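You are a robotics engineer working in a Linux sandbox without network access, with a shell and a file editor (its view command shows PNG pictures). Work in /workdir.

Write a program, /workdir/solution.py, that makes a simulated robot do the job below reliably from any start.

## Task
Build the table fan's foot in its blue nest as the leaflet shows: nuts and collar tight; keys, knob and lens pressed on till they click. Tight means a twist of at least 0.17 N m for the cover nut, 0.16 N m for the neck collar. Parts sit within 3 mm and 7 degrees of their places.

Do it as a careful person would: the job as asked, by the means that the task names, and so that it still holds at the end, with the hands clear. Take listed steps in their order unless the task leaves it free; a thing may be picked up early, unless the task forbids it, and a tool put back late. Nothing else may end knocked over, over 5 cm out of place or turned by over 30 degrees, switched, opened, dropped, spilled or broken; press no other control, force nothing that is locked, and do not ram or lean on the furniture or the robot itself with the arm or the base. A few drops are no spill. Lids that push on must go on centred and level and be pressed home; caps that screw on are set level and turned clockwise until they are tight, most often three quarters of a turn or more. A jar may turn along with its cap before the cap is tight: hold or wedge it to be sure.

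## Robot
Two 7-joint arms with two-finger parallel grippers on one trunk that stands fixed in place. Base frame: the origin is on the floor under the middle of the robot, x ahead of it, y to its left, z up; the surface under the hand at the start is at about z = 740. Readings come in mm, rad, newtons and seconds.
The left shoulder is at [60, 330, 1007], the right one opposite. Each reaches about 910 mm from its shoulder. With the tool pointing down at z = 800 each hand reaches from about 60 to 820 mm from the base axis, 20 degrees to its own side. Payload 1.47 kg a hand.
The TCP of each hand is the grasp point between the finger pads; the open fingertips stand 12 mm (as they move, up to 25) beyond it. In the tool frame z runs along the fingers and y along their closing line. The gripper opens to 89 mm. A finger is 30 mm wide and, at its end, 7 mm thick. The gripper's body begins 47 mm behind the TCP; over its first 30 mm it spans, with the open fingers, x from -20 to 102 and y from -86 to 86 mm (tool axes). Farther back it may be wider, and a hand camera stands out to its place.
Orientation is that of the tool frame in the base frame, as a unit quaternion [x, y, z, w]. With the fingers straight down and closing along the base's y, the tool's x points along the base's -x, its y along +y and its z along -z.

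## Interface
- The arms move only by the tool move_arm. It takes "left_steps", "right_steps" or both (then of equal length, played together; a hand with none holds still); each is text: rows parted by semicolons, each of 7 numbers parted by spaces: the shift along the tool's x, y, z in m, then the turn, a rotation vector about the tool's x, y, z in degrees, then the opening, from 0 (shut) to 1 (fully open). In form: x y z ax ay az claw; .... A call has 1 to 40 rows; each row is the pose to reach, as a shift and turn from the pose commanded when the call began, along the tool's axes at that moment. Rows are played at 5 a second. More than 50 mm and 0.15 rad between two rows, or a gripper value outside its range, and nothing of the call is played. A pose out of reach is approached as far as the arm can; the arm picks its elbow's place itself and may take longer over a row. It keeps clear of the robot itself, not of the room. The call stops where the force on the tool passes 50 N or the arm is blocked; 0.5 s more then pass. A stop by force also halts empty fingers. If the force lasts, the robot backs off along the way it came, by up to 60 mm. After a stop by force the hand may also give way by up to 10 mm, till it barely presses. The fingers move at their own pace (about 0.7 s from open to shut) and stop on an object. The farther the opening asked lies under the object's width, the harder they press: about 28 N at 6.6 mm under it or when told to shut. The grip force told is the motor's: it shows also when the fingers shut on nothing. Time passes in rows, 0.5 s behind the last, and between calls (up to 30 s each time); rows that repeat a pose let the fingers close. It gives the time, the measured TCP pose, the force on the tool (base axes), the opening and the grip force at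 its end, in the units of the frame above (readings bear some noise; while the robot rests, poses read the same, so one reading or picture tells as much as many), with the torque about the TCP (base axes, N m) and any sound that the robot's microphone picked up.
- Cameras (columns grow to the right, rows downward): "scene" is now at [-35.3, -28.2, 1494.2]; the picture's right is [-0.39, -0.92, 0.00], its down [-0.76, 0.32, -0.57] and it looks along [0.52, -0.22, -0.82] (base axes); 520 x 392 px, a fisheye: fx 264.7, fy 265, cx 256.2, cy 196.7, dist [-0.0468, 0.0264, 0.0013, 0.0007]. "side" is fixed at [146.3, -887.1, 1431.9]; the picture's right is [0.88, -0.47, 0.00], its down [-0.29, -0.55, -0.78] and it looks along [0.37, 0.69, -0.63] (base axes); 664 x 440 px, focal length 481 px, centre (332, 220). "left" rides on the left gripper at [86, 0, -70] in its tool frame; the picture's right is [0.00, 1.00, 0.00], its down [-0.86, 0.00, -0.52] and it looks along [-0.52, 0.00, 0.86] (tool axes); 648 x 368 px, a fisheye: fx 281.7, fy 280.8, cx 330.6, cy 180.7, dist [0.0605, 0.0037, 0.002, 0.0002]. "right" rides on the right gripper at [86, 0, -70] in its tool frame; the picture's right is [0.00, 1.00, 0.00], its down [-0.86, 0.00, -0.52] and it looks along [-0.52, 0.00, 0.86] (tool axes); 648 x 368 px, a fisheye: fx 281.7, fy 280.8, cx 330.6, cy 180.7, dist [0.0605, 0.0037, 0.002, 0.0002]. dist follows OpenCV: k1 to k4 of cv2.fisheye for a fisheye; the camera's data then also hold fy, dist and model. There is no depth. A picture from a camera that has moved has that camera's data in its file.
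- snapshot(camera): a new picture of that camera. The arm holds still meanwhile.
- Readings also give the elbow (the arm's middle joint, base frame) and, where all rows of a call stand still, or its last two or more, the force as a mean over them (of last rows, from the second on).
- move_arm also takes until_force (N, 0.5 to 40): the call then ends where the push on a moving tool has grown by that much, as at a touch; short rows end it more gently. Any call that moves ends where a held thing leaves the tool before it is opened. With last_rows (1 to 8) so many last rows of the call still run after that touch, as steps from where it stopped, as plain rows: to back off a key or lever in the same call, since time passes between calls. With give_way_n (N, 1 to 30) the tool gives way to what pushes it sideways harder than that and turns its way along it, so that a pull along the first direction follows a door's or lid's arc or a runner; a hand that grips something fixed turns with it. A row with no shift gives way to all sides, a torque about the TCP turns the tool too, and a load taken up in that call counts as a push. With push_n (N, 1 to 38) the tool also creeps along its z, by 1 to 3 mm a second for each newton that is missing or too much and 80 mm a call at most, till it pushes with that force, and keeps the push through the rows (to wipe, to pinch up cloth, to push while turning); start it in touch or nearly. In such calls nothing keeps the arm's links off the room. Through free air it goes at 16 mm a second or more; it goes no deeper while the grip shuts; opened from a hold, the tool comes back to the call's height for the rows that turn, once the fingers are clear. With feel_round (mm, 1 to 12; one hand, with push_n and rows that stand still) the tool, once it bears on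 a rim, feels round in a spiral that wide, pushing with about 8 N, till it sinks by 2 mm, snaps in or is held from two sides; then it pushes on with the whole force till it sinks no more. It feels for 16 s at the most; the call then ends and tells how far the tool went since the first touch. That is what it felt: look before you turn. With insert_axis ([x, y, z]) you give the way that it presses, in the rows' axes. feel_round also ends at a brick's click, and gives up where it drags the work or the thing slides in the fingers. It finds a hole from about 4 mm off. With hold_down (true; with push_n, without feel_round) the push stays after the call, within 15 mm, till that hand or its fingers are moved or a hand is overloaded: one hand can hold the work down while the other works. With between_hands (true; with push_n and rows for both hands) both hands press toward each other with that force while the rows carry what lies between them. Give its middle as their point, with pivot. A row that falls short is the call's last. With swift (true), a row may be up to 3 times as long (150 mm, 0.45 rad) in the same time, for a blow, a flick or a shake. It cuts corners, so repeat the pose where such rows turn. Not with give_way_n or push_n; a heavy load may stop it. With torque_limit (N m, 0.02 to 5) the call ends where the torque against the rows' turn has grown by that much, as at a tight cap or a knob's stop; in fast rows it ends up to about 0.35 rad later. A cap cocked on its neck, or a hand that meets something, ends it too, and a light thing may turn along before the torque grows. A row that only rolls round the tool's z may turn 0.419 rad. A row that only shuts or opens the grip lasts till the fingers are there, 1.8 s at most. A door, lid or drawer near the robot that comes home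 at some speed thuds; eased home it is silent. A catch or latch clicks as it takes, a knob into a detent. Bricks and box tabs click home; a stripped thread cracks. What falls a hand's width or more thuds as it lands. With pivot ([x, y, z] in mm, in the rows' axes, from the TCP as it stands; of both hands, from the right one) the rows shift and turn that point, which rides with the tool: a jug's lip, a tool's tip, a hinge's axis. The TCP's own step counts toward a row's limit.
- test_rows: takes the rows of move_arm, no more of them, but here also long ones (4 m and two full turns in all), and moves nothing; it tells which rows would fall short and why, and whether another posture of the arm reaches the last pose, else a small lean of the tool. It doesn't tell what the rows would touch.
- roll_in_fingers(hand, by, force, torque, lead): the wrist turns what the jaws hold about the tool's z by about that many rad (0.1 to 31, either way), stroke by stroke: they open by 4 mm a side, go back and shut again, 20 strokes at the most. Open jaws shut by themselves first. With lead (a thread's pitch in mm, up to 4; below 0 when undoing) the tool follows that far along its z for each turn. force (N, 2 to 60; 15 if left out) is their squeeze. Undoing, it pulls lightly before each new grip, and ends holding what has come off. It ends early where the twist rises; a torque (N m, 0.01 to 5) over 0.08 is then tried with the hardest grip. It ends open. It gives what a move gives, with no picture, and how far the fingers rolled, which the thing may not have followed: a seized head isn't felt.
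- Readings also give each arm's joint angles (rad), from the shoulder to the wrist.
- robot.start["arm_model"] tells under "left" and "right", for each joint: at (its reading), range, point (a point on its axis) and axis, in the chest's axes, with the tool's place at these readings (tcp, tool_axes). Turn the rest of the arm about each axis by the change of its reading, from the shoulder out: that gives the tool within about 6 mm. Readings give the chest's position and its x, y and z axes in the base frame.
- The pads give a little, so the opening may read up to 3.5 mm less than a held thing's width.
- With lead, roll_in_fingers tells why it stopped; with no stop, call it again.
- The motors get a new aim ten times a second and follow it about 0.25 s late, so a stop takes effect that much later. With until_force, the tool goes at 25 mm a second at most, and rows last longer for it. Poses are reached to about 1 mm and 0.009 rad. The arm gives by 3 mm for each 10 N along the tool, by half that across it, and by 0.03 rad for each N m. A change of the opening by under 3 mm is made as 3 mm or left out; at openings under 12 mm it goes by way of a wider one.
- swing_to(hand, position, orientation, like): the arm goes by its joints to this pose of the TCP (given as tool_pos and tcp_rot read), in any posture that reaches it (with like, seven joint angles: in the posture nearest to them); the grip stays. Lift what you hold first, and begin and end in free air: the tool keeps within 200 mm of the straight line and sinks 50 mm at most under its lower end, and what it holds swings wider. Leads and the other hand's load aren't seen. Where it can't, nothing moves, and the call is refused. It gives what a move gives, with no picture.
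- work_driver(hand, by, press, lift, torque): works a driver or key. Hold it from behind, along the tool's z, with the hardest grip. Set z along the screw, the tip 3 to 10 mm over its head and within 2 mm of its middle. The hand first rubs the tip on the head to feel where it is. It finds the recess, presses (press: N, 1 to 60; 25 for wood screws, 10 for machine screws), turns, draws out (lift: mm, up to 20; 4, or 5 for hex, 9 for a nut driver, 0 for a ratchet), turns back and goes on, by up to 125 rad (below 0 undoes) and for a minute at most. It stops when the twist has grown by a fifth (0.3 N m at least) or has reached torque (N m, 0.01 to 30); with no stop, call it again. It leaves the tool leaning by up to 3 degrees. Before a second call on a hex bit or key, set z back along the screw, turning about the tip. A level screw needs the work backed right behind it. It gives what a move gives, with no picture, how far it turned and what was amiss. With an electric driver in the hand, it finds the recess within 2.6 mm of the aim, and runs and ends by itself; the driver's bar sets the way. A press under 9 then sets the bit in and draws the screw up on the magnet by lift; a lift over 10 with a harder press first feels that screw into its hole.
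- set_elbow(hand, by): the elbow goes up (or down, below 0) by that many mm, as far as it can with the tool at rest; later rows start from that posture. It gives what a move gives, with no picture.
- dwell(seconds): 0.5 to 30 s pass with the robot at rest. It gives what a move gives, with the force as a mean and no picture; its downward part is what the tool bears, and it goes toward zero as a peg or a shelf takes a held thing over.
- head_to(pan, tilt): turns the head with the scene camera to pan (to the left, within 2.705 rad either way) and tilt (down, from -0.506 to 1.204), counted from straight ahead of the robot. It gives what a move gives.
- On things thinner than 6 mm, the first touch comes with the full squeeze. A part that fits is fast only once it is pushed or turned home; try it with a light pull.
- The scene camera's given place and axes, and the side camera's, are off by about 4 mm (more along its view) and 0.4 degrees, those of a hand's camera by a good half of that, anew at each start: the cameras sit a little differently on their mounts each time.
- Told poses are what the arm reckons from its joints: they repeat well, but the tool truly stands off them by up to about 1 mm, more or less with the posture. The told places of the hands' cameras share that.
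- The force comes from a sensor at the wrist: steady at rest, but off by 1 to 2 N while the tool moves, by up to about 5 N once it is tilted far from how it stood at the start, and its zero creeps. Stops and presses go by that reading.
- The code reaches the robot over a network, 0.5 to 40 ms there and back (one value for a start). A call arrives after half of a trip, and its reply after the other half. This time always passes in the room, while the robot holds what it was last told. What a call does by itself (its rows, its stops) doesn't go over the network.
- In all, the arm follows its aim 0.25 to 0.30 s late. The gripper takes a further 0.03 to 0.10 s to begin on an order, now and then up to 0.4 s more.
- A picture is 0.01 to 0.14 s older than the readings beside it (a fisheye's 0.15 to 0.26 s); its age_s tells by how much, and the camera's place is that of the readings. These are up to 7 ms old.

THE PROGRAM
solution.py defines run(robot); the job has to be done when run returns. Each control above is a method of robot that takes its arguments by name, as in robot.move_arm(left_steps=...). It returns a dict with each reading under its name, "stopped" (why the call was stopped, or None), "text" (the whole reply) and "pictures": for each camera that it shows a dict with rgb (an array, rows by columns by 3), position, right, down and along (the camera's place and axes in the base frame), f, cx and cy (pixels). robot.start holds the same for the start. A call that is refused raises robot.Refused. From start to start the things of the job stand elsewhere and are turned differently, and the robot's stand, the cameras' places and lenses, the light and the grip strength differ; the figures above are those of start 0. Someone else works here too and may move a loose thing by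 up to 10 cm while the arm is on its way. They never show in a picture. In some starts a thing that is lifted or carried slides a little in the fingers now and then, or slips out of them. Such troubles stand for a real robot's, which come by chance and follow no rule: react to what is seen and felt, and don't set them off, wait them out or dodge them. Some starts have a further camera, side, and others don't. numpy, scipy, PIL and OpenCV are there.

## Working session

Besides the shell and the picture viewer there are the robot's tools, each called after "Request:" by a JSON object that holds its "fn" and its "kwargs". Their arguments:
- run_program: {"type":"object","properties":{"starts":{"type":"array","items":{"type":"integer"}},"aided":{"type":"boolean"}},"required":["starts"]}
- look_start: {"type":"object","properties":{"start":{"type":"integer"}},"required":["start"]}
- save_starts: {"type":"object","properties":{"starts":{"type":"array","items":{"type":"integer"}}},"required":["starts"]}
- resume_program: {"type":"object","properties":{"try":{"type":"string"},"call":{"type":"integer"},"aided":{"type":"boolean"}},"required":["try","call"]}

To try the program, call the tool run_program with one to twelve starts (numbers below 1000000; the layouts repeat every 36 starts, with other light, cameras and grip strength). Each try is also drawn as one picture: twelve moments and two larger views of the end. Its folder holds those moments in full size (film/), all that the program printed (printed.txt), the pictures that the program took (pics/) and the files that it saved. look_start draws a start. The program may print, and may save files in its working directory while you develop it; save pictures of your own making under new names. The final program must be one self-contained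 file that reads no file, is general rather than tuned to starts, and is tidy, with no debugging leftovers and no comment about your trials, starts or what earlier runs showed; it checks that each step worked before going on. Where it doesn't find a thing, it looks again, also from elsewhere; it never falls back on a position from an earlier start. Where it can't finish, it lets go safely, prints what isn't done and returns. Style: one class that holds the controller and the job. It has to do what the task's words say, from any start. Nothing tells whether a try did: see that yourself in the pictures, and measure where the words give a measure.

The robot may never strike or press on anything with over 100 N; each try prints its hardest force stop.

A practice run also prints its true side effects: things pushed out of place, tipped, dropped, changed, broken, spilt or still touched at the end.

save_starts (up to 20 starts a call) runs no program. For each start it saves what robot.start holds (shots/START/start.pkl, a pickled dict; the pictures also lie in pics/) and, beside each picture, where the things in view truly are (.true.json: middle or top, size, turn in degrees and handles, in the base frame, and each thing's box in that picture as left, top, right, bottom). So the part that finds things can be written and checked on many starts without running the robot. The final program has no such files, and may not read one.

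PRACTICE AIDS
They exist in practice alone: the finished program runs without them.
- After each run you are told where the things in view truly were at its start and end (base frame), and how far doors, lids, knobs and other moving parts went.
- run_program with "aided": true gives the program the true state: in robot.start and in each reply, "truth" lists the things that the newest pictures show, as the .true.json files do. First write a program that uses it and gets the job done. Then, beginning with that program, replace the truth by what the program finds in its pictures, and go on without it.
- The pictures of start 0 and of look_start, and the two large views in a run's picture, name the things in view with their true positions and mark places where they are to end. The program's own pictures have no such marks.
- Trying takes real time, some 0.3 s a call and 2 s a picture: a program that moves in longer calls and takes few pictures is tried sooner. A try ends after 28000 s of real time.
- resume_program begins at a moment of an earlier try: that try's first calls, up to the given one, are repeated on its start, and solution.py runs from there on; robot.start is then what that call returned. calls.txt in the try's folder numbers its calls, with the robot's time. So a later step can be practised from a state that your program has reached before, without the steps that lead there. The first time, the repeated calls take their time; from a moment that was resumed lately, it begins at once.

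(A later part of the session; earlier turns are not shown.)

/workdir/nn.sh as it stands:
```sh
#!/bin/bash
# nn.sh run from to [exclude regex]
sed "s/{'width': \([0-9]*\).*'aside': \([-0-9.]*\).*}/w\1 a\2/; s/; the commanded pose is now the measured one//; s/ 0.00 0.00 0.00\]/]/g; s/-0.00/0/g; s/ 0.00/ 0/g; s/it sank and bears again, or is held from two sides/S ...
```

Request:
{"fn": "run_program", "kwargs": {"starts": [13,15,16,17,18,19,20,21,22,23,24,25]}}

```text
start 13: the program ran to its end; ended at 1706 s after 934 calls; force stops 0; side effects: fb trim is still touched; picture: runs/016_start13/film.png
truly, at the start (base frame, mm): iron weight middle [771.0, 53.0, 750.0], turned -26.0 degrees; iron weight middle [732.0, -108.0, 750.0], turned -33.0 degrees; run capacitor middle [719.0, 283.0, 756.0], turned -156.0 degrees; terminal block middle [469.0, 89.0, 749.0], turned -110.0 degrees; speed switch middle [792.0, 256.0, 764.0], turned 104.0 degrees; clockwork timer middle [482.0, 306.0, 766.0], turned -170.0 degrees; pilot lamp middle [529.0, 95.0, 763.0], turned 169.0 degrees; top cover middle [713.0, -367.0, 770.0], turned -4.0 degrees; trim ring middle [511.0, -352.0, 744.0], turned 161.0 degrees; neck tube middle [528.0, -220.0, 775.0], turned 110.0 degrees; cover nut middle [555.0, 279.0, 746.0], turned -26.0 degrees; cover nut middle [561.0, 159.0, 746.0], turned 48.0 degrees; piano key middle [707.0, -238.0, 747.0], turned 47.0 degrees; piano key middle [439.0, 28.0, 747.0], turned -23.0 degrees; piano key middle [549.0, -431.0, 747.0], turned 154.0 degrees; piano key middle [488.0, 194.0, 747.0], turned 54.0 degrees
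truly, at the end (base frame, mm): iron weight middle [621.0, -119.0, 766.0], turned -66.0 degrees; iron weight middle [621.0, 18.0, 766.0], turned -24.0 degrees; run capacitor middle [623.0, -50.0, 772.0], turned 90.0 degrees; terminal block middle [579.0, 2.0, 765.0], turned -90.0 degrees; speed switch middle [543.0, -17.0, 780.0], turned -90.0 degrees; clockwork timer middle [549.0, -112.0, 782.0], turned 179.0 degrees; pilot lamp middle [581.0, -58.0, 779.0], turned -142.0 degrees; top cover middle [585.0, -51.0, 786.0], turned -90.0 degrees; trim ring middle [379.0, -527.0, 999.0], turned 131.0 degrees; neck tube middle [528.0, -220.0, 775.0], turned 110.0 degrees; cover nut middle [621.0, -118.0, 800.0], turned -83.0 degrees; cover nut middle [621.0, 18.0, 800.0], turned 27.0 degrees; piano key middle [543.0, 16.0, 803.0], turned 90.0 degrees; piano key middle [543.0, -6.0, 803.0], turned 90.0 degrees; piano key middle [543.0, -28.0, 803.0], turned -90.0 degrees; piano key middle [543.0, -50.0, 803.0], turned 89.0 degrees
Trying again: the trim ring has slid in the fingers
Trying again: the trim ring has slid in the fingers
Trying again: the trim ring has slid in the fingers
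Trying again: the trim ring has slid in the fingers
Trying again: the trim ring has slid in the fingers
Trying again: the trim ring has slid in the fingers
Trying again: the trim ring has slid in the fingers
Trying again: the trim ring has slid in the fingers
Trying again: the trim ring has slid in the fingers
Trying again: the trim ring has slid in the fingers
Trying again: the trim ring has slid in the fingers
Trying again: the trim ring has slid in the fingers
the trim ring could not be fitted
Not done: trim ring, lens, knob, tube, collar
built 14 real 1826 cpu 37

start 15: the program ran to its end; ended at 1810 s after 913 calls; force stops 0; side effects: none; picture: runs/016_start15/film.png
truly, at the start (base frame, mm): iron weight middle [443.0, -70.0, 750.0], turned -131.0 degrees; iron weight middle [723.0, 32.0, 750.0], turned 13.0 degrees; run capacitor middle [617.0, 228.0, 756.0], turned -64.0 degrees; terminal block middle [711.0, 216.0, 749.0], turned 30.0 degrees; speed switch middle [822.0, 326.0, 764.0], turned 172.0 degrees; clockwork timer middle [524.0, 167.0, 766.0], turned -55.0 degrees; pilot lamp middle [667.0, 190.0, 763.0], turned 123.0 degrees; top cover middle [730.0, -340.0, 770.0], turned -84.0 degrees; trim ring middle [545.0, -406.0, 744.0], turned 120.0 degrees; neck tube middle [740.0, -164.0, 775.0], turned 52.0 degrees; cover nut middle [795.0, 211.0, 746.0], turned -53.0 degrees; cover nut middle [585.0, 363.0, 746.0], turned 159.0 degrees; piano key middle [566.0, 238.0, 747.0], turned 58.0 degrees; piano key middle [475.0, -230.0, 747.0], turned -142.0 degrees; piano key middle [719.0, 95.0, 747.0], turned -110.0 degrees; piano key middle [769.0, -62.0, 747.0], turned -33.0 degrees
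truly, at the end (base frame, mm): iron weight middle [622.0, 18.0, 766.0], turned -90.0 degrees; iron weight middle [621.0, -118.0, 766.0], turned -7.0 degrees; run capacitor middle [623.0, -50.0, 772.0], turned -91.0 degrees; terminal block middle [579.0, 2.0, 765.0], turned -90.0 degrees; speed switch middle [543.0, -16.0, 780.0], turned -90.0 degrees; clockwork timer middle [548.0, -112.0, 782.0], turned 0.0 degrees; pilot lamp middle [581.0, -58.0, 779.0], turned 93.0 degrees; top cover middle [586.0, -50.0, 786.0], turned -90.0 degrees; trim ring middle [549.0, -112.0, 798.0], turned 150.0 degrees; neck tube middle [623.0, -50.0, 829.0], turned 70.0 degrees; cover nut middle [621.0, -118.0, 800.0], turned -99.0 degrees; cover nut middle [621.0, 18.0, 800.0], turned 114.0 degrees; piano key middle [543.0, 17.0, 803.0], turned -91.0 degrees; piano key middle [543.0, -5.0, 803.0], turned -90.0 degrees; piano key middle [543.0, -27.0, 803.0], turned 90.0 degrees; piano key middle [542.0, -49.0, 803.0], turned 90.0 degrees
Trying again: the timer has slid in the fingers
Trying again: the collar has slid in the fingers
built 19 real 2235 cpu 36

start 16: the program ran to its end; ended at 1502 s after 750 calls; force stops 0; side effects: none; picture: runs/016_start16/film.png
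truly, at the start (base frame, mm): iron weight middle [682.0, -196.0, 750.0], turned 123.0 degrees; iron weight middle [436.0, 230.0, 750.0], turned 8.0 degrees; run capacitor middle [667.0, -10.0, 756.0], turned -58.0 degrees; terminal block middle [517.0, 351.0, 749.0], turned 110.0 degrees; speed switch middle [433.0, 328.0, 764.0], turned -62.0 degrees; clockwork timer middle [526.0, 465.0, 766.0], turned 80.0 degrees; pilot lamp middle [682.0, 211.0, 763.0], turned 70.0 degrees; top cover middle [717.0, -351.0, 770.0], turned -11.0 degrees; trim ring middle [450.0, -285.0, 744.0], turned 76.0 degrees; neck tube middle [505.0, -389.0, 775.0], turned 140.0 degrees; cover nut middle [419.0, 89.0, 746.0], turned 21.0 degrees; cover nut middle [647.0, 254.0, 746.0], turned -67.0 degrees; piano key middle [484.0, 147.0, 747.0], turned -15.0 degrees; piano key middle [636.0, 142.0, 747.0], turned 59.0 degrees; piano key middle [406.0, -149.0, 747.0], turned 156.0 degrees; piano key middle [576.0, 116.0, 747.0], turned -141.0 degrees
truly, at the end (base frame, mm): iron weight middle [571.0, -117.0, 766.0], turned 133.0 degrees; iron weight middle [571.0, 19.0, 766.0], turned 8.0 degrees; run capacitor middle [573.0, -50.0, 772.0], turned -90.0 degrees; terminal block middle [529.0, 2.0, 765.0], turned 89.0 degrees; speed switch middle [493.0, -15.0, 780.0], turned -90.0 degrees; clockwork timer middle [499.0, -112.0, 782.0], turned 0.0 degrees; pilot lamp middle [531.0, -58.0, 779.0], turned 38.0 degrees; top cover middle [536.0, -50.0, 786.0], turned -90.0 degrees; trim ring middle [500.0, -112.0, 798.0], turned 96.0 degrees; neck tube middle [574.0, -50.0, 829.0], turned 180.0 degrees; cover nut middle [571.0, 18.0, 800.0], turned -7.0 degrees; cover nut middle [571.0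, -118.0, 800.0], turned -122.0 degrees; piano key middle [493.0, 18.0, 803.0], turned -90.0 degrees; piano key middle [493.0, -4.0, 803.0], turned -90.0 degrees; piano key middle [493.0, -26.0, 803.0], turned 90.0 degrees; piano key middle [493.0, -48.0, 803.0], turned 90.0 degrees
Trying again: the red key has slid in the fingers
Trying again: the red key slipped out
Trying again: the timer has slid in the fingers
built 19 real 1958 cpu 31

start 17: the program ran to its end; ended at 1718 s after 854 calls; force stops 0; side effects: none; picture: runs/016_start17/film.png
truly, at the start (base frame, mm): iron weight middle [637.0, 197.0, 750.0], turned -106.0 degrees; iron weight middle [743.0, 226.0, 750.0], turned 37.0 degrees; run capacitor middle [575.0, 357.0, 756.0], turned 175.0 degrees; terminal block middle [729.0, 335.0, 749.0], turned -93.0 degrees; speed switch middle [667.0, 480.0, 764.0], turned 67.0 degrees; clockwork timer middle [481.0, 452.0, 766.0], turned 90.0 degrees; pilot lamp middle [722.0, 154.0, 763.0], turned -164.0 degrees; top cover middle [670.0, -275.0, 770.0], turned -90.0 degrees; trim ring middle [461.0, -144.0, 744.0], turned 86.0 degrees; neck tube middle [584.0, -449.0, 775.0], turned 11.0 degrees; cover nut middle [555.0, 260.0, 746.0], turned -6.0 degrees; cover nut middle [494.0, 217.0, 746.0], turned -123.0 degrees; piano key middle [509.0, -292.0, 747.0], turned 52.0 degrees; piano key middle [489.0, 320.0, 747.0], turned -113.0 degrees; piano key middle [745.0, -85.0, 747.0], turned -162.0 degrees; piano key middle [749.0, 29.0, 747.0], turned -135.0 degrees
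truly, at the end (base frame, mm): iron weight middle [622.0, 68.0, 766.0], turned -108.0 degrees; iron weight middle [621.0, -68.0, 766.0], turned -1.0 degrees; run capacitor middle [623.0, 0.0, 772.0], turned 90.0 degrees; terminal block middle [579.0, 52.0, 765.0], turned -90.0 degrees; speed switch middle [543.0, 35.0, 780.0], turned -90.0 degrees; clockwork timer middle [548.0, -62.0, 782.0], turned 90.0 degrees; pilot lamp middle [581.0, -8.0, 779.0], turned 176.0 degrees; top cover middle [585.0, 0.0, 786.0], turned -90.0 degrees; trim ring middle [549.0, -62.0, 798.0], turned 96.0 degrees; neck tube middle [623.0, 0.0, 829.0], turned 51.0 degrees; cover nut middle [621.0, -68.0, 800.0], turned -45.0 degrees; cover nut middle [621.0, 68.0, 800.0], turned -146.0 degrees; piano key middle [543.0, 68.0, 803.0], turned 90.0 degrees; piano key middle [543.0, 46.0, 803.0], turned 90.0 degrees; piano key middle [543.0, 24.0, 803.0], turned -91.0 degrees; piano key middle [543.0, 2.0, 803.0], turned 90.0 degrees
Trying again: the weight is not between the fingers
Trying again: the weight slipped out
Trying again: the switch has slid in the fingers
Trying again: the red key has slid in the fingers
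built 19 real 2120 cpu 35

start 18: the program ran to its end; ended at 1639 s after 958 calls; force stops 0; side effects: none; picture: runs/016_start18/film.png
truly, at the start (base frame, mm): iron weight middle [558.0, 432.0, 750.0], turned 98.0 degrees; iron weight middle [782.0, -44.0, 750.0], turned 162.0 degrees; run capacitor middle [451.0, -44.0, 756.0], turned 89.0 degrees; terminal block middle [606.0, 136.0, 749.0], turned 131.0 degrees; speed switch middle [422.0, 291.0, 764.0], turned -85.0 degrees; clockwork timer middle [657.0, 419.0, 766.0], turned -22.0 degrees; pilot lamp middle [760.0, 190.0, 763.0], turned 117.0 degrees; top cover middle [733.0, -312.0, 770.0], turned 108.0 degrees; trim ring middle [517.0, -230.0, 744.0], turned -68.0 degrees; neck tube middle [459.0, -467.0, 775.0], turned 161.0 degrees; cover nut middle [473.0, 199.0, 746.0], turned 69.0 degrees; cover nut middle [447.0, 39.0, 746.0], turned 134.0 degrees; piano key middle [710.0, 231.0, 747.0], turned -179.0 degrees; piano key middle [494.0, 146.0, 747.0], turned -139.0 degrees; piano key middle [597.0, -231.0, 747.0], turned 55.0 degrees; piano key middle [448.0, -235.0, 747.0], turned -43.0 degrees
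truly, at the end (base frame, mm): iron weight middle [621.0, 18.0, 766.0], turned 78.0 degrees; iron weight middle [621.0, -118.0, 766.0], turned 162.0 degrees; run capacitor middle [623.0, -50.0, 772.0], turned 90.0 degrees; terminal block middle [579.0, 2.0, 765.0], turned 90.0 degrees; speed switch middle [542.0, -16.0, 780.0], turned -90.0 degrees; clockwork timer middle [548.0, -113.0, 782.0], turned 0.0 degrees; pilot lamp middle [581.0, -58.0, 779.0], turned 75.0 degrees; top cover middle [585.0, -50.0, 786.0], turned -90.0 degrees; trim ring middle [550.0, -112.0, 798.0], turned -58.0 degrees; neck tube middle [495.0, -497.0, 753.0], turned -127.0 degrees; cover nut middle [621.0, 18.0, 800.0], turned 36.0 degrees; cover nut middle [621.0, -118.0, 800.0], turned 103.0 degrees; piano key middle [543.0, 17.0, 803.0], turned 90.0 degrees; piano key middle [542.0, -5.0, 803.0], turned 90.0 degrees; piano key middle [542.0, -27.0, 803.0], turned 90.0 degrees; piano key middle [542.0, -49.0, 803.0], turned 90.0 degrees
Trying again: the timer slipped out
Trying again: the tube slipped out
Trying again: the tube is not where it was
Trying again: no tube was found within reach
Trying again: no tube was found within reach
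Trying again: no tube was found within reach
Trying again: no tube was found within reach
Trying again: no tube was found within reach
Trying again: no tube was found within reach
Trying again: no tube was found within reach
Trying again: no tube was found within reach
Trying again: no tube was found within reach
Trying again: no tube was found within reach
the tube could not be fitted
Not done: tube, collar
built 17 real 1916 cpu 48

start 19: the program ran to its end; ended at 1651 s after 808 calls; force stops 0; side effects: none; picture: runs/016_start19/film.png
truly, at the start (base frame, mm): iron weight middle [394.0, 315.0, 750.0], turned -64.0 degrees; iron weight middle [712.0, 216.0, 750.0], turned -106.0 degrees; run capacitor middle [657.0, -217.0, 756.0], turned 179.0 degrees; terminal block middle [387.0, 43.0, 749.0], turned 157.0 degrees; speed switch middle [601.0, 148.0, 764.0], turned -7.0 degrees; clockwork timer middle [446.0, 144.0, 766.0], turned 82.0 degrees; pilot lamp middle [602.0, 232.0, 763.0], turned -81.0 degrees; top cover middle [685.0, -431.0, 770.0], turned -138.0 degrees; trim ring middle [498.0, -488.0, 744.0], turned -121.0 degrees; neck tube middle [382.0, -417.0, 775.0], turned -125.0 degrees; cover nut middle [462.0, -194.0, 746.0], turned 117.0 degrees; cover nut middle [715.0, 343.0, 746.0], turned -162.0 degrees; piano key middle [366.0, -10.0, 747.0], turned 87.0 degrees; piano key middle [375.0, 174.0, 747.0], turned -60.0 degrees; piano key middle [353.0, -280.0, 747.0], turned 85.0 degrees; piano key middle [664.0, -21.0, 747.0], turned 110.0 degrees
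truly, at the end (base frame, mm): iron weight middle [571.0, -119.0, 766.0], turned -104.0 degrees; iron weight middle [571.0, 18.0, 766.0], turned -105.0 degrees; run capacitor middle [573.0, -50.0, 772.0], turned -90.0 degrees; terminal block middle [529.0, 2.0, 765.0], turned 90.0 degrees; speed switch middle [493.0, -16.0, 780.0], turned -90.0 degrees; clockwork timer middle [499.0, -112.0, 782.0], turned 0.0 degrees; pilot lamp middle [531.0, -58.0, 779.0], turned -111.0 degrees; top cover middle [534.0, -50.0, 786.0], turned -90.0 degrees; trim ring middle [499.0, -112.0, 798.0], turned -70.0 degrees; neck tube middle [572.0, -50.0, 829.0], turned -73.0 degrees; cover nut middle [571.0, -118.0, 800.0], turned 157.0 degrees; cover nut middle [571.0, 18.0, 800.0], turned 158.0 degrees; piano key middle [493.0, 17.0, 803.0], turned 91.0 degrees; piano key middle [493.0, -5.0, 803.0], turned -89.0 degrees; piano key middle [493.0, -27.0, 803.0], turned 91.0 degrees; piano key middle [493.0, -49.0, 803.0], turned 91.0 degrees
Trying again: the blue key does not sit in its place
built 19 real 2315 cpu 32

start 20: the program ran to its end; ended at 1925 s after 1089 calls; force stops 0; side effects: none; picture: runs/016_start20/film.png
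truly, at the start (base frame, mm): iron weight middle [799.0, 287.0, 750.0], turned 66.0 degrees; iron weight middle [679.0, 214.0, 750.0], turned -43.0 degrees; run capacitor middle [656.0, 99.0, 756.0], turned -3.0 degrees; terminal block middle [715.0, 151.0, 749.0], turned 19.0 degrees; speed switch middle [351.0, 147.0, 764.0], turned 89.0 degrees; clockwork timer middle [489.0, 223.0, 766.0], turned -118.0 degrees; pilot lamp middle [438.0, 309.0, 763.0], turned 49.0 degrees; top cover middle [684.0, -455.0, 770.0], turned -92.0 degrees; trim ring middle [669.0, -140.0, 744.0], turned -165.0 degrees; neck tube middle [496.0, -339.0, 775.0], turned -86.0 degrees; cover nut middle [530.0, 392.0, 746.0], turned 11.0 degrees; cover nut middle [664.0, 52.0, 746.0], turned 102.0 degrees; piano key middle [425.0, -273.0, 747.0], turned -60.0 degrees; piano key middle [384.0, -91.0, 747.0], turned 108.0 degrees; piano key middle [673.0, -59.0, 747.0], turned -71.0 degrees; piano key middle [692.0, 0.0, 747.0], turned 125.0 degrees
truly, at the end (base frame, mm): iron weight middle [571.0, -118.0, 766.0], turned 26.0 degrees; iron weight middle [571.0, 18.0, 766.0], turned -43.0 degrees; run capacitor middle [573.0, -50.0, 772.0], turned -91.0 degrees; terminal block middle [529.0, 2.0, 765.0], turned -90.0 degrees; speed switch middle [493.0, -16.0, 780.0], turned -91.0 degrees; clockwork timer middle [499.0, -112.0, 782.0], turned -180.0 degrees; pilot lamp middle [531.0, -58.0, 779.0], turned 5.0 degrees; top cover middle [536.0, -51.0, 786.0], turned -90.0 degrees; trim ring middle [669.0, -140.0, 744.0], turned -165.0 degrees; neck tube middle [496.0, -339.0, 775.0], turned -86.0 degrees; cover nut middle [571.0, 18.0, 800.0], turned -45.0 degrees; cover nut middle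 [571.0, -118.0, 800.0], turned 165.0 degrees; piano key middle [493.0, 17.0, 803.0], turned -90.0 degrees; piano key middle [493.0, -5.0, 803.0], turned 91.0 degrees; piano key middle [473.0, -34.0, 801.0], turned 86.0 degrees; piano key middle [692.0, 0.0, 747.0], turned 125.0 degrees
Trying again: the lamp has slid in the fingers
Trying again: the red key slipped out
Trying again: the yellow key does not sit in its place
Trying again: the fingers met something on the way to the yellow key
Trying again: no yellow key was found within reach
Trying again: no yellow key was found within reach
Trying again: no yellow key was found within reach
Trying again: no yellow key was found within reach
Trying again: no yellow key was found within reach
Trying again: no yellow key was found within reach
Trying again: no yellow key was found within reach
Trying again: no yellow key was found within reach
the yellow key could not be fitted
Not done: yellow key, blue key, trim ring, lens, knob, tube, collar
built 12 real 2261 cpu 75

start 21: the program ran to its end; ended at 1477 s after 727 calls; force stops 0; side effects: none; picture: runs/016_start21/film.png
truly, at the start (base frame, mm): iron weight middle [366.0, 119.0, 750.0], turned -72.0 degrees; iron weight middle [620.0, 115.0, 750.0], turned -40.0 degrees; run capacitor middle [666.0, 287.0, 756.0], turned 30.0 degrees; terminal block middle [477.0, 167.0, 749.0], turned -140.0 degrees; speed switch middle [624.0, -46.0, 764.0], turned -88.0 degrees; clockwork timer middle [586.0, 251.0, 766.0], turned 156.0 degrees; pilot lamp middle [369.0, 205.0, 763.0], turned -67.0 degrees; top cover middle [666.0, -358.0, 770.0], turned -136.0 degrees; trim ring middle [396.0, -326.0, 744.0], turned -147.0 degrees; neck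 tube middle [481.0, -297.0, 775.0], turned 33.0 degrees; cover nut middle [382.0, 388.0, 746.0], turned -159.0 degrees; cover nut middle [713.0, 134.0, 746.0], turned -92.0 degrees; piano key middle [326.0, 9.0, 747.0], turned 119.0 degrees; piano key middle [578.0, -188.0, 747.0], turned -86.0 degrees; piano key middle [465.0, -375.0, 747.0], turned -65.0 degrees; piano key middle [541.0, 138.0, 747.0], turned -170.0 degrees
truly, at the end (base frame, mm): iron weight middle [521.0, -117.0, 766.0], turned -82.0 degrees; iron weight middle [521.0, 18.0, 766.0], turned -31.0 degrees; run capacitor middle [523.0, -50.0, 772.0], turned -90.0 degrees; terminal block middle [479.0, 2.0, 765.0], turned -90.0 degrees; speed switch middle [444.0, -16.0, 780.0], turned -90.0 degrees; clockwork timer middle [449.0, -112.0, 782.0], turned 90.0 degrees; pilot lamp middle [481.0, -58.0, 779.0], turned -89.0 degrees; top cover middle [485.0, -50.0, 786.0], turned -90.0 degrees; trim ring middle [449.0, -111.0, 798.0], turned -17.0 degrees; neck tube middle [523.0, -49.0, 829.0], turned 62.0 degrees; cover nut middle [521.0, 18.0, 800.0], turned 116.0 degrees; cover nut middle [521.0, -118.0, 800.0], turned -8.0 degrees; piano key middle [444.0, 17.0, 803.0], turned 91.0 degrees; piano key middle [444.0, -5.0, 803.0], turned -90.0 degrees; piano key middle [444.0, -27.0, 803.0], turned 91.0 degrees; piano key middle [444.0, -49.0, 803.0], turned -90.0 degrees
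Trying again: the trim ring has slid in the fingers
built 19 real 1930 cpu 31

start 22: the program crashed; ended at 9 s after 5 calls; force stops 0; side effects: none; picture: runs/016_start22/film.png
truly, at the start (base frame, mm): iron weight middle [730.0, 200.0, 750.0], turned -43.0 degrees; iron weight middle [464.0, 261.0, 750.0], turned 72.0 degrees; run capacitor middle [478.0, -26.0, 756.0], turned -127.0 degrees; terminal block middle [591.0, 384.0, 749.0], turned 97.0 degrees; speed switch middle [787.0, 356.0, 764.0], turned 167.0 degrees; clockwork timer middle [553.0, 266.0, 766.0], turned -66.0 degrees; pilot lamp middle [661.0, 176.0, 763.0], turned 63.0 degrees; top cover middle [720.0, -320.0, 770.0], turned -79.0 degrees; trim ring middle [738.0, -50.0, 744.0], turned -41.0 degrees; neck tube middle [682.0, -125.0, 775.0], turned -86.0 degrees; cover nut middle [687.0, 278.0, 746.0], turned -4.0 degrees; cover nut middle [484.0, 180.0, 746.0], turned -119.0 degrees; piano key middle [454.0, 35.0, 747.0], turned 24.0 degrees; piano key middle [744.0, 99.0, 747.0], turned 148.0 degrees; piano key middle [579.0, -258.0, 747.0], turned 55.0 degrees; piano key middle [521.0, 346.0, 747.0], turned -159.0 degrees
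truly, at the end (base frame, mm): iron weight middle [730.0, 200.0, 750.0], turned -43.0 degrees; iron weight middle [464.0, 261.0, 750.0], turned 72.0 degrees; run capacitor middle [478.0, -26.0, 756.0], turned -127.0 degrees; terminal block middle [591.0, 384.0, 749.0], turned 97.0 degrees; speed switch middle [787.0, 356.0, 764.0], turned 167.0 degrees; clockwork timer middle [553.0, 266.0, 766.0], turned -66.0 degrees; pilot lamp middle [661.0, 176.0, 763.0], turned 63.0 degrees; top cover middle [720.0, -320.0, 770.0], turned -79.0 degrees; trim ring middle [738.0, -50.0, 744.0], turned -41.0 degrees; neck tube middle [682.0, -125.0, 775.0], turned -86.0 degrees; cover nut middle [687.0, 278.0, 746.0], turned -4.0 degrees; cover nut middle [484.0, 180.0, 746.0], turned -119.0 degrees; piano key middle [454.0, 35.0, 747.0], turned 24.0 degrees; piano key middle [744.0, 99.0, 747.0], turned 148.0 degrees; piano key middle [579.0, -258.0, 747.0], turned 55.0 degrees; piano key middle [521.0, 346.0, 747.0], turned -159.0 degrees
built 0 real 7 cpu 0
Traceback (most recent call last):
  File "solution.py", line 1445, in run
    b.build()
    ~~~~~~~^^
  File "solution.py", line 1387, in build
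    self.prepare()
    ~~~~~~~~~~~~^^
  File "solution.py", line 1380, in prepare
    self.calibrate(nest)
    ~~~~~~~~~~~~~~^^^^^^
  File "solution.py", line 973, in calibrate
    outward = azimuth(self.hand, nest[:3, 3])
                                 ~~~~^^^^^^^
TypeError: 'NoneType' object is not subscriptable

start 23: the program ran to its end; ended at 685 s after 424 calls; force stops 0; side effects: none; picture: runs/016_start23/film.png
truly, at the start (base frame, mm): iron weight middle [716.0, 220.0, 750.0], turned -8.0 degrees; iron weight middle [791.0, 298.0, 750.0], turned 12.0 degrees; run capacitor middle [567.0, 255.0, 756.0], turned -6.0 degrees; terminal block middle [512.0, 400.0, 749.0], turned 57.0 degrees; speed switch middle [733.0, 389.0, 764.0], turned 88.0 degrees; clockwork timer middle [605.0, 306.0, 766.0], turned -89.0 degrees; pilot lamp middle [579.0, 462.0, 763.0], turned 81.0 degrees; top cover middle [746.0, -189.0, 770.0], turned -90.0 degrees; trim ring middle [536.0, -88.0, 744.0], turned -104.0 degrees; neck tube middle [448.0, -176.0, 775.0], turned 23.0 degrees; cover nut middle [475.0, 464.0, 746.0], turned 141.0 degrees; cover nut middle [483.0, 544.0, 746.0], turned -105.0 degrees; piano key middle [419.0, 267.0, 747.0], turned 134.0 degrees; piano key middle [726.0, 28.0, 747.0], turned 145.0 degrees; piano key middle [481.0, 335.0, 747.0], turned 145.0 degrees; piano key middle [709.0, 305.0, 747.0], turned 60.0 degrees
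truly, at the end (base frame, mm): iron weight middle [621.0, 168.0, 766.0], turned -8.0 degrees; iron weight middle [621.0, 32.0, 766.0], turned -18.0 degrees; run capacitor middle [623.0, 100.0, 772.0], turned 91.0 degrees; terminal block middle [512.0, 400.0, 749.0], turned 57.0 degrees; speed switch middle [733.0, 389.0, 764.0], turned 88.0 degrees; clockwork timer middle [605.0, 306.0, 766.0], turned -89.0 degrees; pilot lamp middle [579.0, 462.0, 763.0], turned 81.0 degrees; top cover middle [746.0, -189.0, 770.0], turned -90.0 degrees; trim ring middle [536.0, -88.0, 744.0], turned -104.0 degrees; neck tube middle [448.0, -176.0, 775.0], turned 23.0 degrees; cover nut middle [475.0, 464.0, 746.0], turned 141.0 degrees; cover nut middle [483.0, 544.0, 746.0], turned -105.0 degrees; piano key middle [419.0, 267.0, 747.0], turned 134.0 degrees; piano key middle [726.0, 28.0, 747.0], turned 145.0 degrees; piano key middle [481.0, 335.0, 747.0], turned 145.0 degrees; piano key middle [709.0, 305.0, 747.0], turned 60.0 degrees
Trying again: the weight is not between the fingers
Trying again: the weight slipped out
Trying again: the capacitor slipped out
Trying again: no capacitor was found within reach
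Trying again: the capacitor is not where it was
Trying again: the capacitor is not where it was
Trying again: the capacitor is not where it was
Trying again: the capacitor is not where it was
Trying again: the capacitor is not where it was
Trying again: the capacitor is not where it was
Trying again: the capacitor is not where it was
the capacitor could not be fitted
Not done: capacitor, terminal block, lamp, switch, timer, cover, nut, nut, red key, white key, yellow key, blue key, trim ring, lens, knob, tube, collar
built 2 real 716 cpu 129

start 24: the program ran to its end; ended at 1682 s after 1004 calls; force stops 0; side effects: none; picture: runs/016_start24/film.png
truly, at the start (base frame, mm): iron weight middle [669.0, 262.0, 750.0], turned 138.0 degrees; iron weight middle [670.0, 120.0, 750.0], turned -176.0 degrees; run capacitor middle [562.0, 513.0, 756.0], turned -168.0 degrees; terminal block middle [608.0, 325.0, 749.0], turned 80.0 degrees; speed switch middle [431.0, 369.0, 764.0], turned 81.0 degrees; clockwork timer middle [527.0, 279.0, 766.0], turned -176.0 degrees; pilot lamp middle [714.0, 418.0, 763.0], turned 172.0 degrees; top cover middle [631.0, -211.0, 770.0], turned -86.0 degrees; trim ring middle [394.0, -325.0, 744.0], turned -131.0 degrees; neck tube middle [515.0, -228.0, 775.0], turned -65.0 degrees; cover nut middle [461.0, 265.0, 746.0], turned 85.0 degrees; cover nut middle [412.0, 54.0, 746.0], turned -132.0 degrees; piano key middle [655.0, -16.0, 747.0], turned 58.0 degrees; piano key middle [380.0, 127.0, 747.0], turned 117.0 degrees; piano key middle [669.0, 39.0, 747.0], turned -165.0 degrees; piano key middle [506.0, 418.0, 747.0], turned -126.0 degrees
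truly, at the end (base frame, mm): iron weight middle [572.0, -18.0, 766.0], turned 117.0 degrees; iron weight middle [571.0, 118.0, 766.0], turned -166.0 degrees; run capacitor middle [574.0, 49.0, 772.0], turned 90.0 degrees; terminal block middle [529.0, 101.0, 765.0], turned 90.0 degrees; speed switch middle [493.0, 84.0, 780.0], turned -90.0 degrees; clockwork timer middle [499.0, -13.0, 782.0], turned -180.0 degrees; pilot lamp middle [531.0, 41.0, 779.0], turned 132.0 degrees; top cover middle [536.0, 49.0, 786.0], turned -90.0 degrees; trim ring middle [500.0, -12.0, 798.0], turned -90.0 degrees; neck tube middle [480.0, -395.0, 761.0], turned -106.0 degrees; cover nut middle [571.0, -19.0, 800.0], turned 54.0 degrees; cover nut middle [571.0, 117.0, 800.0], turned -131.0 degrees; piano key middle [493.0, 117.0, 803.0], turned 90.0 degrees; piano key middle [493.0, 95.0, 803.0], turned 90.0 degrees; piano key middle [493.0, 73.0, 803.0], turned -91.0 degrees; piano key middle [493.0, 51.0, 803.0], turned 90.0 degrees
Trying again: the collar did not go in
Trying again: the collar is not where it was
Trying again: no collar was found within reach
Trying again: no collar was found within reach
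Trying again: no collar was found within reach
Trying again: no collar was found within reach
Trying again: no collar was found within reach
Trying again: no collar was found within reach
Trying again: no collar was found within reach
Trying again: no collar was found within reach
Trying again: no collar was found within reach
Trying again: no collar was found within reach
the collar could not be fitted
Not done: collar
built 18 real 2190 cpu 40

start 25: the program ran to its end; ended at 1460 s after 705 calls; force stops 0; side effects: none; picture: runs/016_start25/film.png
truly, at the start (base frame, mm): iron weight middle [662.0, 152.0, 750.0], turned 62.0 degrees; iron weight middle [445.0, 158.0, 750.0], turned -146.0 degrees; run capacitor middle [382.0, 158.0, 756.0], turned 79.0 degrees; terminal block middle [733.0, 110.0, 749.0], turned 10.0 degrees; speed switch middle [457.0, 405.0, 764.0], turned 9.0 degrees; clockwork timer middle [462.0, 272.0, 766.0], turned -51.0 degrees; pilot lamp middle [536.0, 162.0, 763.0], turned -53.0 degrees; top cover middle [563.0, -330.0, 770.0], turned -81.0 degrees; trim ring middle [711.0, 11.0, 744.0], turned 124.0 degrees; neck tube middle [379.0, -195.0, 775.0], turned 49.0 degrees; cover nut middle [659.0, 298.0, 746.0], turned -9.0 degrees; cover nut middle [569.0, 241.0, 746.0], turned -132.0 degrees; piano key middle [746.0, -169.0, 747.0], turned -81.0 degrees; piano key middle [405.0, -124.0, 747.0], turned -134.0 degrees; piano key middle [707.0, -257.0, 747.0], turned 90.0 degrees; piano key middle [409.0, -273.0, 747.0], turned 112.0 degrees
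truly, at the end (base frame, mm): iron weight middle [571.0, 17.0, 766.0], turned 71.0 degrees; iron weight middle [571.0, -119.0, 766.0], turned -167.0 degrees; run capacitor middle [573.0, -51.0, 772.0], turned 90.0 degrees; terminal block middle [529.0, 2.0, 765.0], turned -90.0 degrees; speed switch middle [493.0, -16.0, 780.0], turned -90.0 degrees; clockwork timer middle [498.0, -112.0, 782.0], turned 0.0 degrees; pilot lamp middle [531.0, -58.0, 779.0], turned -74.0 degrees; top cover middle [535.0, -50.0, 786.0], turned -90.0 degrees; trim ring middle [499.0, -112.0, 798.0], turned 124.0 degrees; neck tube middle [574.0, -50.0, 829.0], turned 59.0 degrees; cover nut middle [571.0, -118.0, 800.0], turned -75.0 degrees; cover nut middle [571.0, 18.0, 800.0], turned -160.0 degrees; piano key middle [493.0, 17.0, 803.0], turned -90.0 degrees; piano key middle [493.0, -5.0, 803.0], turned -90.0 degrees; piano key middle [493.0, -27.0, 803.0], turned 89.0 degrees; piano key middle [493.0, -49.0, 803.0], turned 89.0 degrees
built 19 real 1962 cpu 31
```

```bash
cd /workdir; for s in 13 15 16 17 18 19 20 21 23 24 25; do echo == $s; grep -h 'slide' runs/016_start$s/notes.txt | awk '{printf "%s ", $4}'; echo; grep -h -B3 'TROUBLE' runs/016_start$s/notes.txt | grep 'lost at\|slipped\|left the tool' | cut -c1-120; done; grep -h "^\['" runs/016_start15/notes.txt
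```

```text
== 13
-0.25 -0.25 0.25 -0.25 0.25 0.00 -0.25 0.25 -0.25 0.00 0.25 -0.25 -0.25 -0.25 0.25 -0.25 0.25 -6.00 -6.00 -6.00 -6.00 -6.00 -6.00 -6.00 -6.00 -6.00 -6.00 -6.00 -6.00 
== 15
-0.25 0.00 0.25 0.25 0.25 0.00 -0.25 0.25 -0.25 5.75 -0.25 0.00 -0.25 -0.25 0.25 0.50 0.25 0.25 -0.25 0.25 -0.25 -0.25 3.75 -0.25 
== 16
-0.25 -0.25 -0.25 0.00 0.25 0.00 1.50 -0.50 5.25 0.00 -0.25 -0.25 -0.25 -0.25 0.25 -0.25 0.25 -0.25 -0.25 -0.25 -0.25 -0.25 
 399.4 #271     >> stopped in row 4 (left hand): the held thing left the tool; the commanded pose is now the measured on
 399.4 #271   lost at [483.3 146.9 809.6 -0.00 -0.00 -15.19]
 399.4 #271 TROUBLE the red key slipped out
== 17
-0.25 -0.25 -0.25 -0.25 -0.25 5.25 -0.25 1.00 0.75 0.25 0.25 -0.25 -0.25 -0.25 0.25 -0.25 0.25 -0.25 0.25 -0.25 -0.25 -0.25 
 134.1 #80     >> stopped in row 4 (left hand): the held thing left the tool; the commanded pose is now the measured one
 134.1 #80   lost at [636.2 197.0 828.9 0.00 -0.23 -10.00]
 134.1 #80 TROUBLE the weight slipped out
== 18
-0.25 0.00 -0.25 -0.25 0.25 0.00 -0.50 -0.25 -0.25 -0.25 -0.25 -0.50 0.50 0.25 -0.25 -0.25 -0.25 -0.25 
 485.2 #314     >> stopped in row 1 (left hand): the held thing left the tool; the commanded pose is now the measured on
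 485.2 #314   lost at [655.2 409.0 829.5 -0.12 -0.00 -21.78]
 485.2 #314 TROUBLE the timer slipped out
1302.3 #662     >> stopped in row 4 (right hand): the held thing left the tool; the commanded pose is now the measured o
1302.3 #662   lost at [457.7 -468.5 830.5 0.00 0.00 -20.00]
1302.3 #662 TROUBLE the tube slipped out
== 19
-0.25 -0.25 -0.25 -0.25 0.00 0.00 0.00 0.00 0.25 -0.25 0.00 -0.25 0.25 -0.25 -0.25 0.00 -0.50 0.00 -0.25 -0.25 -0.25 
== 20
-0.25 -0.25 -0.25 -0.25 1.50 -0.25 0.00 -0.25 0.00 -0.25 0.25 0.25 -0.25 -0.25 0.25 0.25 0.25 -0.25 -0.25 0.25 0.25 0.25 
 808.5 #525     >> stopped in row 16 (left hand): the held thing left the tool; the commanded pose is now the measured o
 808.5 #525   lost at [424.6 -271.4 753.8 0.12 0.24 -59.5]
 808.5 #525 TROUBLE the red key slipped out
== 21
-0.25 -0.25 0.25 -0.25 0.25 0.00 -0.25 0.00 0.25 -0.25 -0.25 -0.25 0.25 0.25 0.25 -6.00 -0.25 -0.25 -0.25 -0.25 -0.25 
== 23
-0.25 -0.25 
 174.9 #110     >> stopped in row 4 (left hand): the held thing left the tool; the commanded pose is now the measured on
 174.9 #110   lost at [823.1 361.2 829.9 -0.00 0.47 -10.00]
 174.9 #110 TROUBLE the weight slipped out
 276.5 #179     >> stopped in row 5 (left hand): the held thing left the tool; the commanded pose is now the measured on
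 276.5 #179   lost at [622.0 99.6 810.5 -0.43 0.35 -90.3]
 276.5 #179 TROUBLE the capacitor slipped out
== 24
-0.25 -0.25 -0.25 -0.25 -0.25 -0.25 -0.25 0.25 0.00 0.25 -0.25 0.25 0.25 0.25 -0.25 -0.50 0.00 -0.25 -0.25 -0.25 
== 25
-0.25 -0.25 -0.25 -0.25 0.00 0.00 -0.50 -0.25 0.00 -0.25 -0.25 -0.50 0.25 0.25 -0.25 -0.75 -0.25 -0.25 -0.25 -0.25 
['stopped', 'text', 'time_s', 'chest position', 'chest axes', 'head pan, tilt', 'fingers rolled', 'strokes', 'pictures']
```

```bash
cd /workdir && ./nn.sh 016_start23 0 420 'xxx' 150
```

```text
  33.2 #19 calibrated [584.6 99.5 739.7 0 0 -90.2] 0.68 [-0.88 0.76 0.52 -0.17 0.03 0.07]
  73.7 #46 calibrated [584.8 99.6 740.0 0 0 -89.9] 0.71 [0.28 2.09 -3.07 -0.20 0.24 -0.11]
  86.6 #58 weight left w46 a0 0 True [715.4 219.2 740.0] 11.00
 105.8 #60   seen [0.49 0.23 0] 0.93 0.89
 112.6 #64   astride [-0.22 -0.44 0] 0.64 [0.01 -0.11 0.19] 0.76
 114.4 #66   gripped 46.10 [-0.25 -0.25 0] 0.65 [-0.07 -0.41 0.22 0 0 -0.02]
 121.0 #72   slide -0.25 46.10
 121.0 #72   nest [0.49 -0.02 -0.49 -0.03 -0.06 -0.03] 0.61 889
 134.3 #77   lowered [0.39 -0.16 -0.77 -0.01 -0.11 0.06] [-0.23 -0.16 2.30]
 141.0 #84   nest [0.17 0.17 0 0.03 -0.07 0] 0.66 2222
 141.0 #84   inspected [0.18 0.11 -0.27] 0.52 222
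 141.0 #84 weight left w46 a0 26 False [790.9 298.2 740.0] 4.75
 145.2 #87   seen [0.28 -0.72 0] 0.90 0.83
 152.2 #91   astride [-0.90 -0.82 0] 0.03 [0.02 -0.01 -0.52] 0.46
 152.2 #91 TROUBLE the weight is not between the fingers
 152.2 #92 weight left w46 a0 26 False [791.1 297.5 740.0] 4.75
 159.0 #98   seen [32.7 64.3 0] 0.92 0.89
 159.0 #98 weight left w46 a0 26 False [823.9 361.8 740.0] 4.73
 163.3 #102   seen [0.21 0.07 0] 0.95 0.89
 170.3 #106   astride [0.16 -0.04 0] 0.70 [0.03 -0.01 -0.34] 0.82
 172.3 #108   gripped 45.50 [-0.01 -0.18 0] 0.60 [-0.12 -0.35 -0.81 0.16 0.24 -0.06]
 174.9 #110     >> stopped in row 4 (left hand): the held thing left the tool
 174.9 #110   lost at [823.1 361.2 829.9 0 0.47 -10.00]
 174.9 #110 TROUBLE the weight slipped out
 174.9 #111 weight left w46 a0 26 False [823.1 361.2 740.0 0 0 -10.00] 4.73
 179.4 #115   seen [0.00 -1.10 0 0 0 10.00] 0.94 0.88
 186.4 #119   astride [-0.36 0.72 0] 0.77 [-0.17 0.42 0.40] 0.74
 191.7 #124   gripped 45.20 [-0.24 -0.34 0] 0.61 [0.03 -0.25 -0.56 0.19 -0.11 -0.07]
 207.2 #131   set down [744.6 239.0 740.5 0.09 0 -9.86]
 211.1 #134 weight left w46 a0 0 True [744.6 239.0 740.0 0 0 -9.86] 11.00
 214.3 #137   seen [0.57 0.50 0 0 0 9.86] 0.93 0.90
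 221.2 #141   astride [-0.05 -0.46 0] 0.58 [-0.05 -0.05 -0.07] 0.76
 226.9 #146   gripped 45.20 [-0.27 -0.46 0] 0.65 [-0.17 -0.48 -0.34 -0.25 0.21 0.12]
 234.8 #153   slide -0.25 45.20
 234.8 #153   nest [0.14 -0.16 0.04 0.01 0.09 -0.09] 0.56 697
 247.1 #157   lowered [0.06 -0.37 -0.09 0.14 0.08 0.04] [-0.36 -0.02 1.80]
 253.8 #164   nest [-0.03 -0.12 -0.11 -0.04 0.07 -0.04] 0.69 2190
 253.8 #164   inspected [-0.25 0.19 -0.05] 0.37 221
 253.8 #164 capacitor left w38 a0 0 True [566.6 254.6 740.0 0 0 -4.57] 10.16
 257.0 #166   seen [0.35 -0.08 0 0 0 -0.76] 0.82 0.73
 264.2 #170   astride [-0.72 0.15 0 0 0 0.12] 0.56 [-0.09 -0.12 -0.33 0 0 0.19] 0.66
 269.5 #175   gripped 38.00 [0 -0.05 0 0 0 -0.02] 0.64 [-0.19 -0.36 -0.20 -0.15 -0.17 -0.02]
 276.5 #179     >> stopped in row 5 (left hand): the held thing left the tool
 276.5 #179   lost at [622.0 99.6 810.5 -0.43 0.35 -90.3]
 276.5 #179 TROUBLE the capacitor slipped out
 276.5 #180 TROUBLE no capacitor was found within reach
 309.6 #211 capacitor right w20 a0 0 True [390.3 88.2 739.7 0 0 90.0] 10.68
 328.2 #213 TROUBLE the capacitor is not where it was
 364.6 #244 capacitor left w38 a0 0 True [390.9 121.4 740.0 0 0 90.1] 10.80
 383.1 #246 TROUBLE the capacitor is not where it was
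```

```bash
cd /workdir && grep -h heard runs/016_start*/notes.txt | grep -v snap; ./nn.sh 016_start20 0 99999 'astride\|seen' 150 | awk '/ white key /{f=1} f' | head -70; echo; ./nn.sh 016_start19 0 99999 'astride\|seen' 150 | awk '/ blue key /{f=1} / trim ring /{f=0} f' | head -60
```

```text
1410.8 #721 white key left w24 a-4.5 0 True [383.6 -90.2 739.4 0 0 108.1] 10.76
1423.3 #730   gripped 24.00 [-0.03 -0.05 0 0 0 -0.63] 0.79 [0.00 0.44 -0.63 -0.02 -0.16 -0.62]
1429.9 #736   slide 0.25 24.00
1429.9 #736   nest [0.40 0.54 -0.13 0 0.02 -0.23] 0.86 272
1434.5 #738   lowered [0.11 -0.47 -1.62 0.08 -0.08 -0.05] [-0.39 -0.51 -0.50]
1436.1 #739   press 8.00 826.90 [-0.51 0.79 -7.40] False
1437.6 #740     >> heard: snap
1437.6 #740   press 13.33 825.80 [-0.32 1.00 -12.10] True
1447.0 #748 yellow key right w24 a0 0 True [672.3 -58.8 739.4 0 0 108.9] 4.23
1468.6 #760   gripped 24.00 [0.34 0 0 0 0 -0.54] 0.69 [0.69 0 -0.41 0.28 0.20 -0.54]
1479.6 #767   slide 0.25 24.00
1479.6 #767   nest [-1.04 -0.19 0.25 -0.14 -0.28 -0.55] 0.69 269
1486.8 #772   lowered [0.23 0.09 -7.60 0.16 0.16 0.11] [0 0.50 -0.60]
1488.4 #773   pushed [0.73 0.59 -7.50 0 -0.16 0.03] [-1.22 -0.41 -7.30]
1490.0 #774   pushed [0.63 0.69 -7.60 -0.08 -0.24 0.03] [-1.64 -0.50 -9.29]
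1506.8 #775     >> went: [-1.3, -3.2, -0.4]
1512.7 #780   lowered [-4.46 -0.96 -7.60 0.08 0.57 0.68] [0.11 0.40 -0.90]
1514.3 #781   pushed [-4.16 -0.95 -7.50 -0.08 0.57 0.68] [-1.12 0.02 -8.31]
1515.9 #782   pushed [-3.96 -0.95 -7.50 -0.08 0.73 0.68] [-1.00 0.41 -7.81]
1525.4 #783     >> went: [-8.1, -1.8, -0.1]
1530.3 #787   lowered [-4.48 -9.46 -7.50 -0.16 0.49 1.65] [0.52 0.69 -0.79]
1531.9 #788   pushed [-3.99 -8.75 -7.30 -0.41 0.57 1.65] [-0.33 -0.34 -7.41]
1533.5 #789   pushed [-3.99 -8.65 -7.30 -0.41 0.57 1.65] [-0.33 -0.24 -7.41]
1544.4 #790     >> went: [-9.2, -2.9, -5.4]
1544.4 #790     >> stopped in row 2 (right hand): SANK
1545.8 #791   lowered [-6.13 -15.37 -2.10 -0.49 0.32 2.78] [0.32 0.49 0.21]
1547.4 #792   press 8.00 827.60 [-0.74 -0.76 -7.11] False
1548.9 #793   press 13.33 827.50 [-0.69 -0.73 -11.91] False
1550.5 #794   press 18.67 827.40 [-1.11 -1.21 -17.03] False
1552.1 #795   press 24.00 827.20 [-1.16 -0.13 -23.41] False
1570.8 #808   press 8.00 833.20 [-0.97 -1.09 -7.10] False
1572.3 #809   press 13.00 833.10 [-1.07 -1.33 -11.41] False
1573.9 #810   press 18.00 833.00 [-1.07 -1.51 -16.32] False
1575.5 #811   press 23.00 832.60 [-0.81 -1.88 -23.23] False
1577.0 #812   press 28.00 832.30 [-0.68 -0.66 -27.36] False
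1578.6 #813   press 33.00 832.20 [-0.22 0.29 -31.5] False
1580.2 #814   press 38.00 832.00 [-0.96 0.37 -36.7] False
1595.0 #825   press 8.00 833.10 [-1.56 -1.36 -7.01] False
1596.6 #826   press 13.00 833.00 [-1.88 -1.50 -11.82] False
1598.2 #827   press 18.00 832.80 [-2.42 -1.67 -18.45] False
1599.8 #828   press 23.00 832.60 [-1.70 -1.22 -23.06] False
1601.3 #829   press 28.00 832.30 [-0.58 -0.73 -25.84] False
1602.9 #830   press 33.00 831.80 [0.20 0.78 -30.6] False
1604.5 #831   press 38.00 831.30 [0.92 0.83 -35.8] False
1612.5 #838 TROUBLE the yellow key does not sit in its place
1612.5 #839 yellow key right w24 a4.5 0 True [492.3 -25.04 795.3 -0.11 0.33 90.0] 10.24
1622.4 #843 yellow key right w19 a0 38 False [475.4 -33.8 795.3 0 0 -4.27] -4.59
1625.4 #845 yellow key left w19 a0 0 False [471.5 -35.8 795.3 0 0 85.9] -3.73
1641.1 #852 TROUBLE the fingers met something on the way to the yellow key
1672.3 #883 TROUBLE no yellow key was found within reach
1707.1 #912 TROUBLE no yellow key was found within reach
1741.5 #941 TROUBLE no yellow key was found within reach
1776.4 #970 TROUBLE no yellow key was found within reach
1811.0 #999 TROUBLE no yellow key was found within reach
1846.1 #1028 TROUBLE no yellow key was found within reach
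1880.3 #1057 TROUBLE no yellow key was found within reach
1916.5 #1086 TROUBLE no yellow key was found within reach

1047.3 #485 blue key right w19 a0 0 False [663.3 -20.72 739.3 0 0 109.1] 5.99
1071.4 #499   gripped 18.90 [0.00 -0.55 0 0 0 0.07] 0.27 [0.16 -1.18 -0.20 -0.09 0.13 0.07]
1082.6 #504   set down [654.5 -29.93 740.9 0.42 0.18 -100.8]
1087.4 #507 blue key right w24 a-4.5 0 True [654.5 -29.93 740.7 0 0 -100.8] 4.51
1104.6 #518   gripped 24.00 [-0.33 0 0 0 0 0.07] 0.51 [0.30 0.27 0.13 -0.18 0.15 0.07]
1113.4 #524   slide -0.25 24.00
1113.4 #524   nest [0.79 -1.04 0.14 0.14 0.10 0.42] 0.84 269
1119.2 #528   lowered [0.44 1.09 -8.43 -0.08 0.08 -0.06] [-0.40 -0.40 -0.70]
1120.8 #529   pushed [0.93 1.20 -7.53 -0.32 0.16 -0.06] [-1.87 -1.38 -6.91]
1122.5 #530   pushed [0.93 1.30 -7.43 -0.33 0.32 -0.22] [-0.85 -1.07 -7.21]
1139.3 #531     >> went: [-2.3, -1.3, 0.8]
1145.4 #536   lowered [-1.54 -1.72 -8.53 -0.24 0.08 -0.54] [0.10 -0.09 -1.10]
1147.0 #537   pushed [-1.16 0.18 -7.83 -0.49 0.16 -0.38] [-1.98 0.54 -8.50]
1148.6 #538   pushed [-1.16 0.48 -7.73 -0.57 0.24 -0.38] [-0.67 0.57 -8.00]
1165.4 #539     >> went: [1.1, -5.8, -0.3]
1169.1 #542   lowered [-5.96 0.45 -7.53 0 -0.16 0.10] [-0.60 -0.40 -0.30]
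1170.7 #543   pushed [-5.96 0.65 -7.43 -0.24 -0.08 0.10] [-1.30 -1.48 -7.20]
1172.3 #544   pushed [-5.96 0.65 -7.43 -0.32 -0.16 0.10] [-1.21 -1.17 -7.10]
1186.9 #545     >> went: [-1.9, -6.6, -9.5]
1186.9 #545     >> stopped in row 2 (right hand): SANK
1188.2 #546   lowered [-11.35 -1.29 2.17 0.33 -0.48 1.64] [-1.30 -0.17 0.01]
1189.8 #547   press 8.00 824.00 [-0.41 1.28 -5.60] False
1191.5 #548   press 13.33 824.00 [-0.86 -0.66 -11.29] False
1193.0 #549   press 18.67 823.90 [-0.87 0.35 -17.69] False
1194.7 #550   press 24.00 823.70 [-0.84 -0.04 -22.80] False
1209.3 #560   press 8.00 834.80 [-0.92 -1.65 -7.40] False
1210.9 #561   press 13.00 834.50 [-1.01 -1.94 -12.12] False
1212.5 #562   press 18.00 834.60 [-2.03 -2.10 -17.37] False
1214.1 #563   press 23.00 834.20 [-0.88 -1.77 -20.98] False
1215.7 #564   press 28.00 834.00 [0.46 0.76 -24.95] False
1217.3 #565   press 33.00 833.90 [-1.06 -0.69 -32.5] False
1218.9 #566   press 38.00 833.90 [-0.43 -0.19 -37.1] False
1235.0 #578   press 8.00 834.90 [-0.07 -0.28 -6.60] False
1236.7 #579   press 13.00 834.70 [0.12 0.08 -10.81] False
1238.3 #580   press 18.00 834.70 [-1.34 -0.58 -15.86] False
1239.9 #581   press 23.00 834.30 [-0.21 -0.76 -20.97] False
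1241.5 #582   press 28.00 833.90 [0.62 0.73 -24.84] False
1243.1 #583   press 33.00 833.80 [-0.09 0.18 -30.3] False
1244.7 #584   press 38.00 833.70 [-0.13 -0.70 -37.1] False
1252.9 #591 TROUBLE the blue key does not sit in its place
1252.9 #592 blue key right w24 a4.5 0 True [491.1 -49.4 796.3 -0.03 -0.19 90.5] 10.04
1262.3 #596 blue key right w24 a4.5 0 True [476.0 -69.2 796.3 0 0 89.7] 9.31
1263.9 #598 blue key right w24 a4.5 0 True [470.8 -69.2 796.3 0 0 90.2] 9.57
1277.0 #610   gripped 24.00 [0.54 0 0 0 0 -0.11] 0.19 [0.16 -0.44 0.33 -0.16 0 -0.11]
1282.7 #616   slide 0 24.00
1282.7 #616   nest [-0.97 -0.71 0.51 0.17 0.14 0.41] 0.84 250
1289.9 #621   lowered [0.26 0.11 -8.99 0.16 0 -0.29] [-0.80 -0.21 -0.90]
1291.5 #622   pushed [0.25 1.11 -8.69 0 0.16 -0.37] [-1.26 -1.22 -7.20]
1293.1 #623   pushed [0.35 1.11 -8.69 0 0.16 -0.37] [-1.26 -1.22 -7.20]
1296.4 #624     >> went: [-0.1, -0.4, -7.7]
1296.4 #624     >> heard: snap
1296.4 #624     >> stopped in row 2 (right hand): SANK
1297.7 #625   lowered [-0.05 1.00 -0.99 -0.32 0 0.11] [-0.70 0 -0.90]
```

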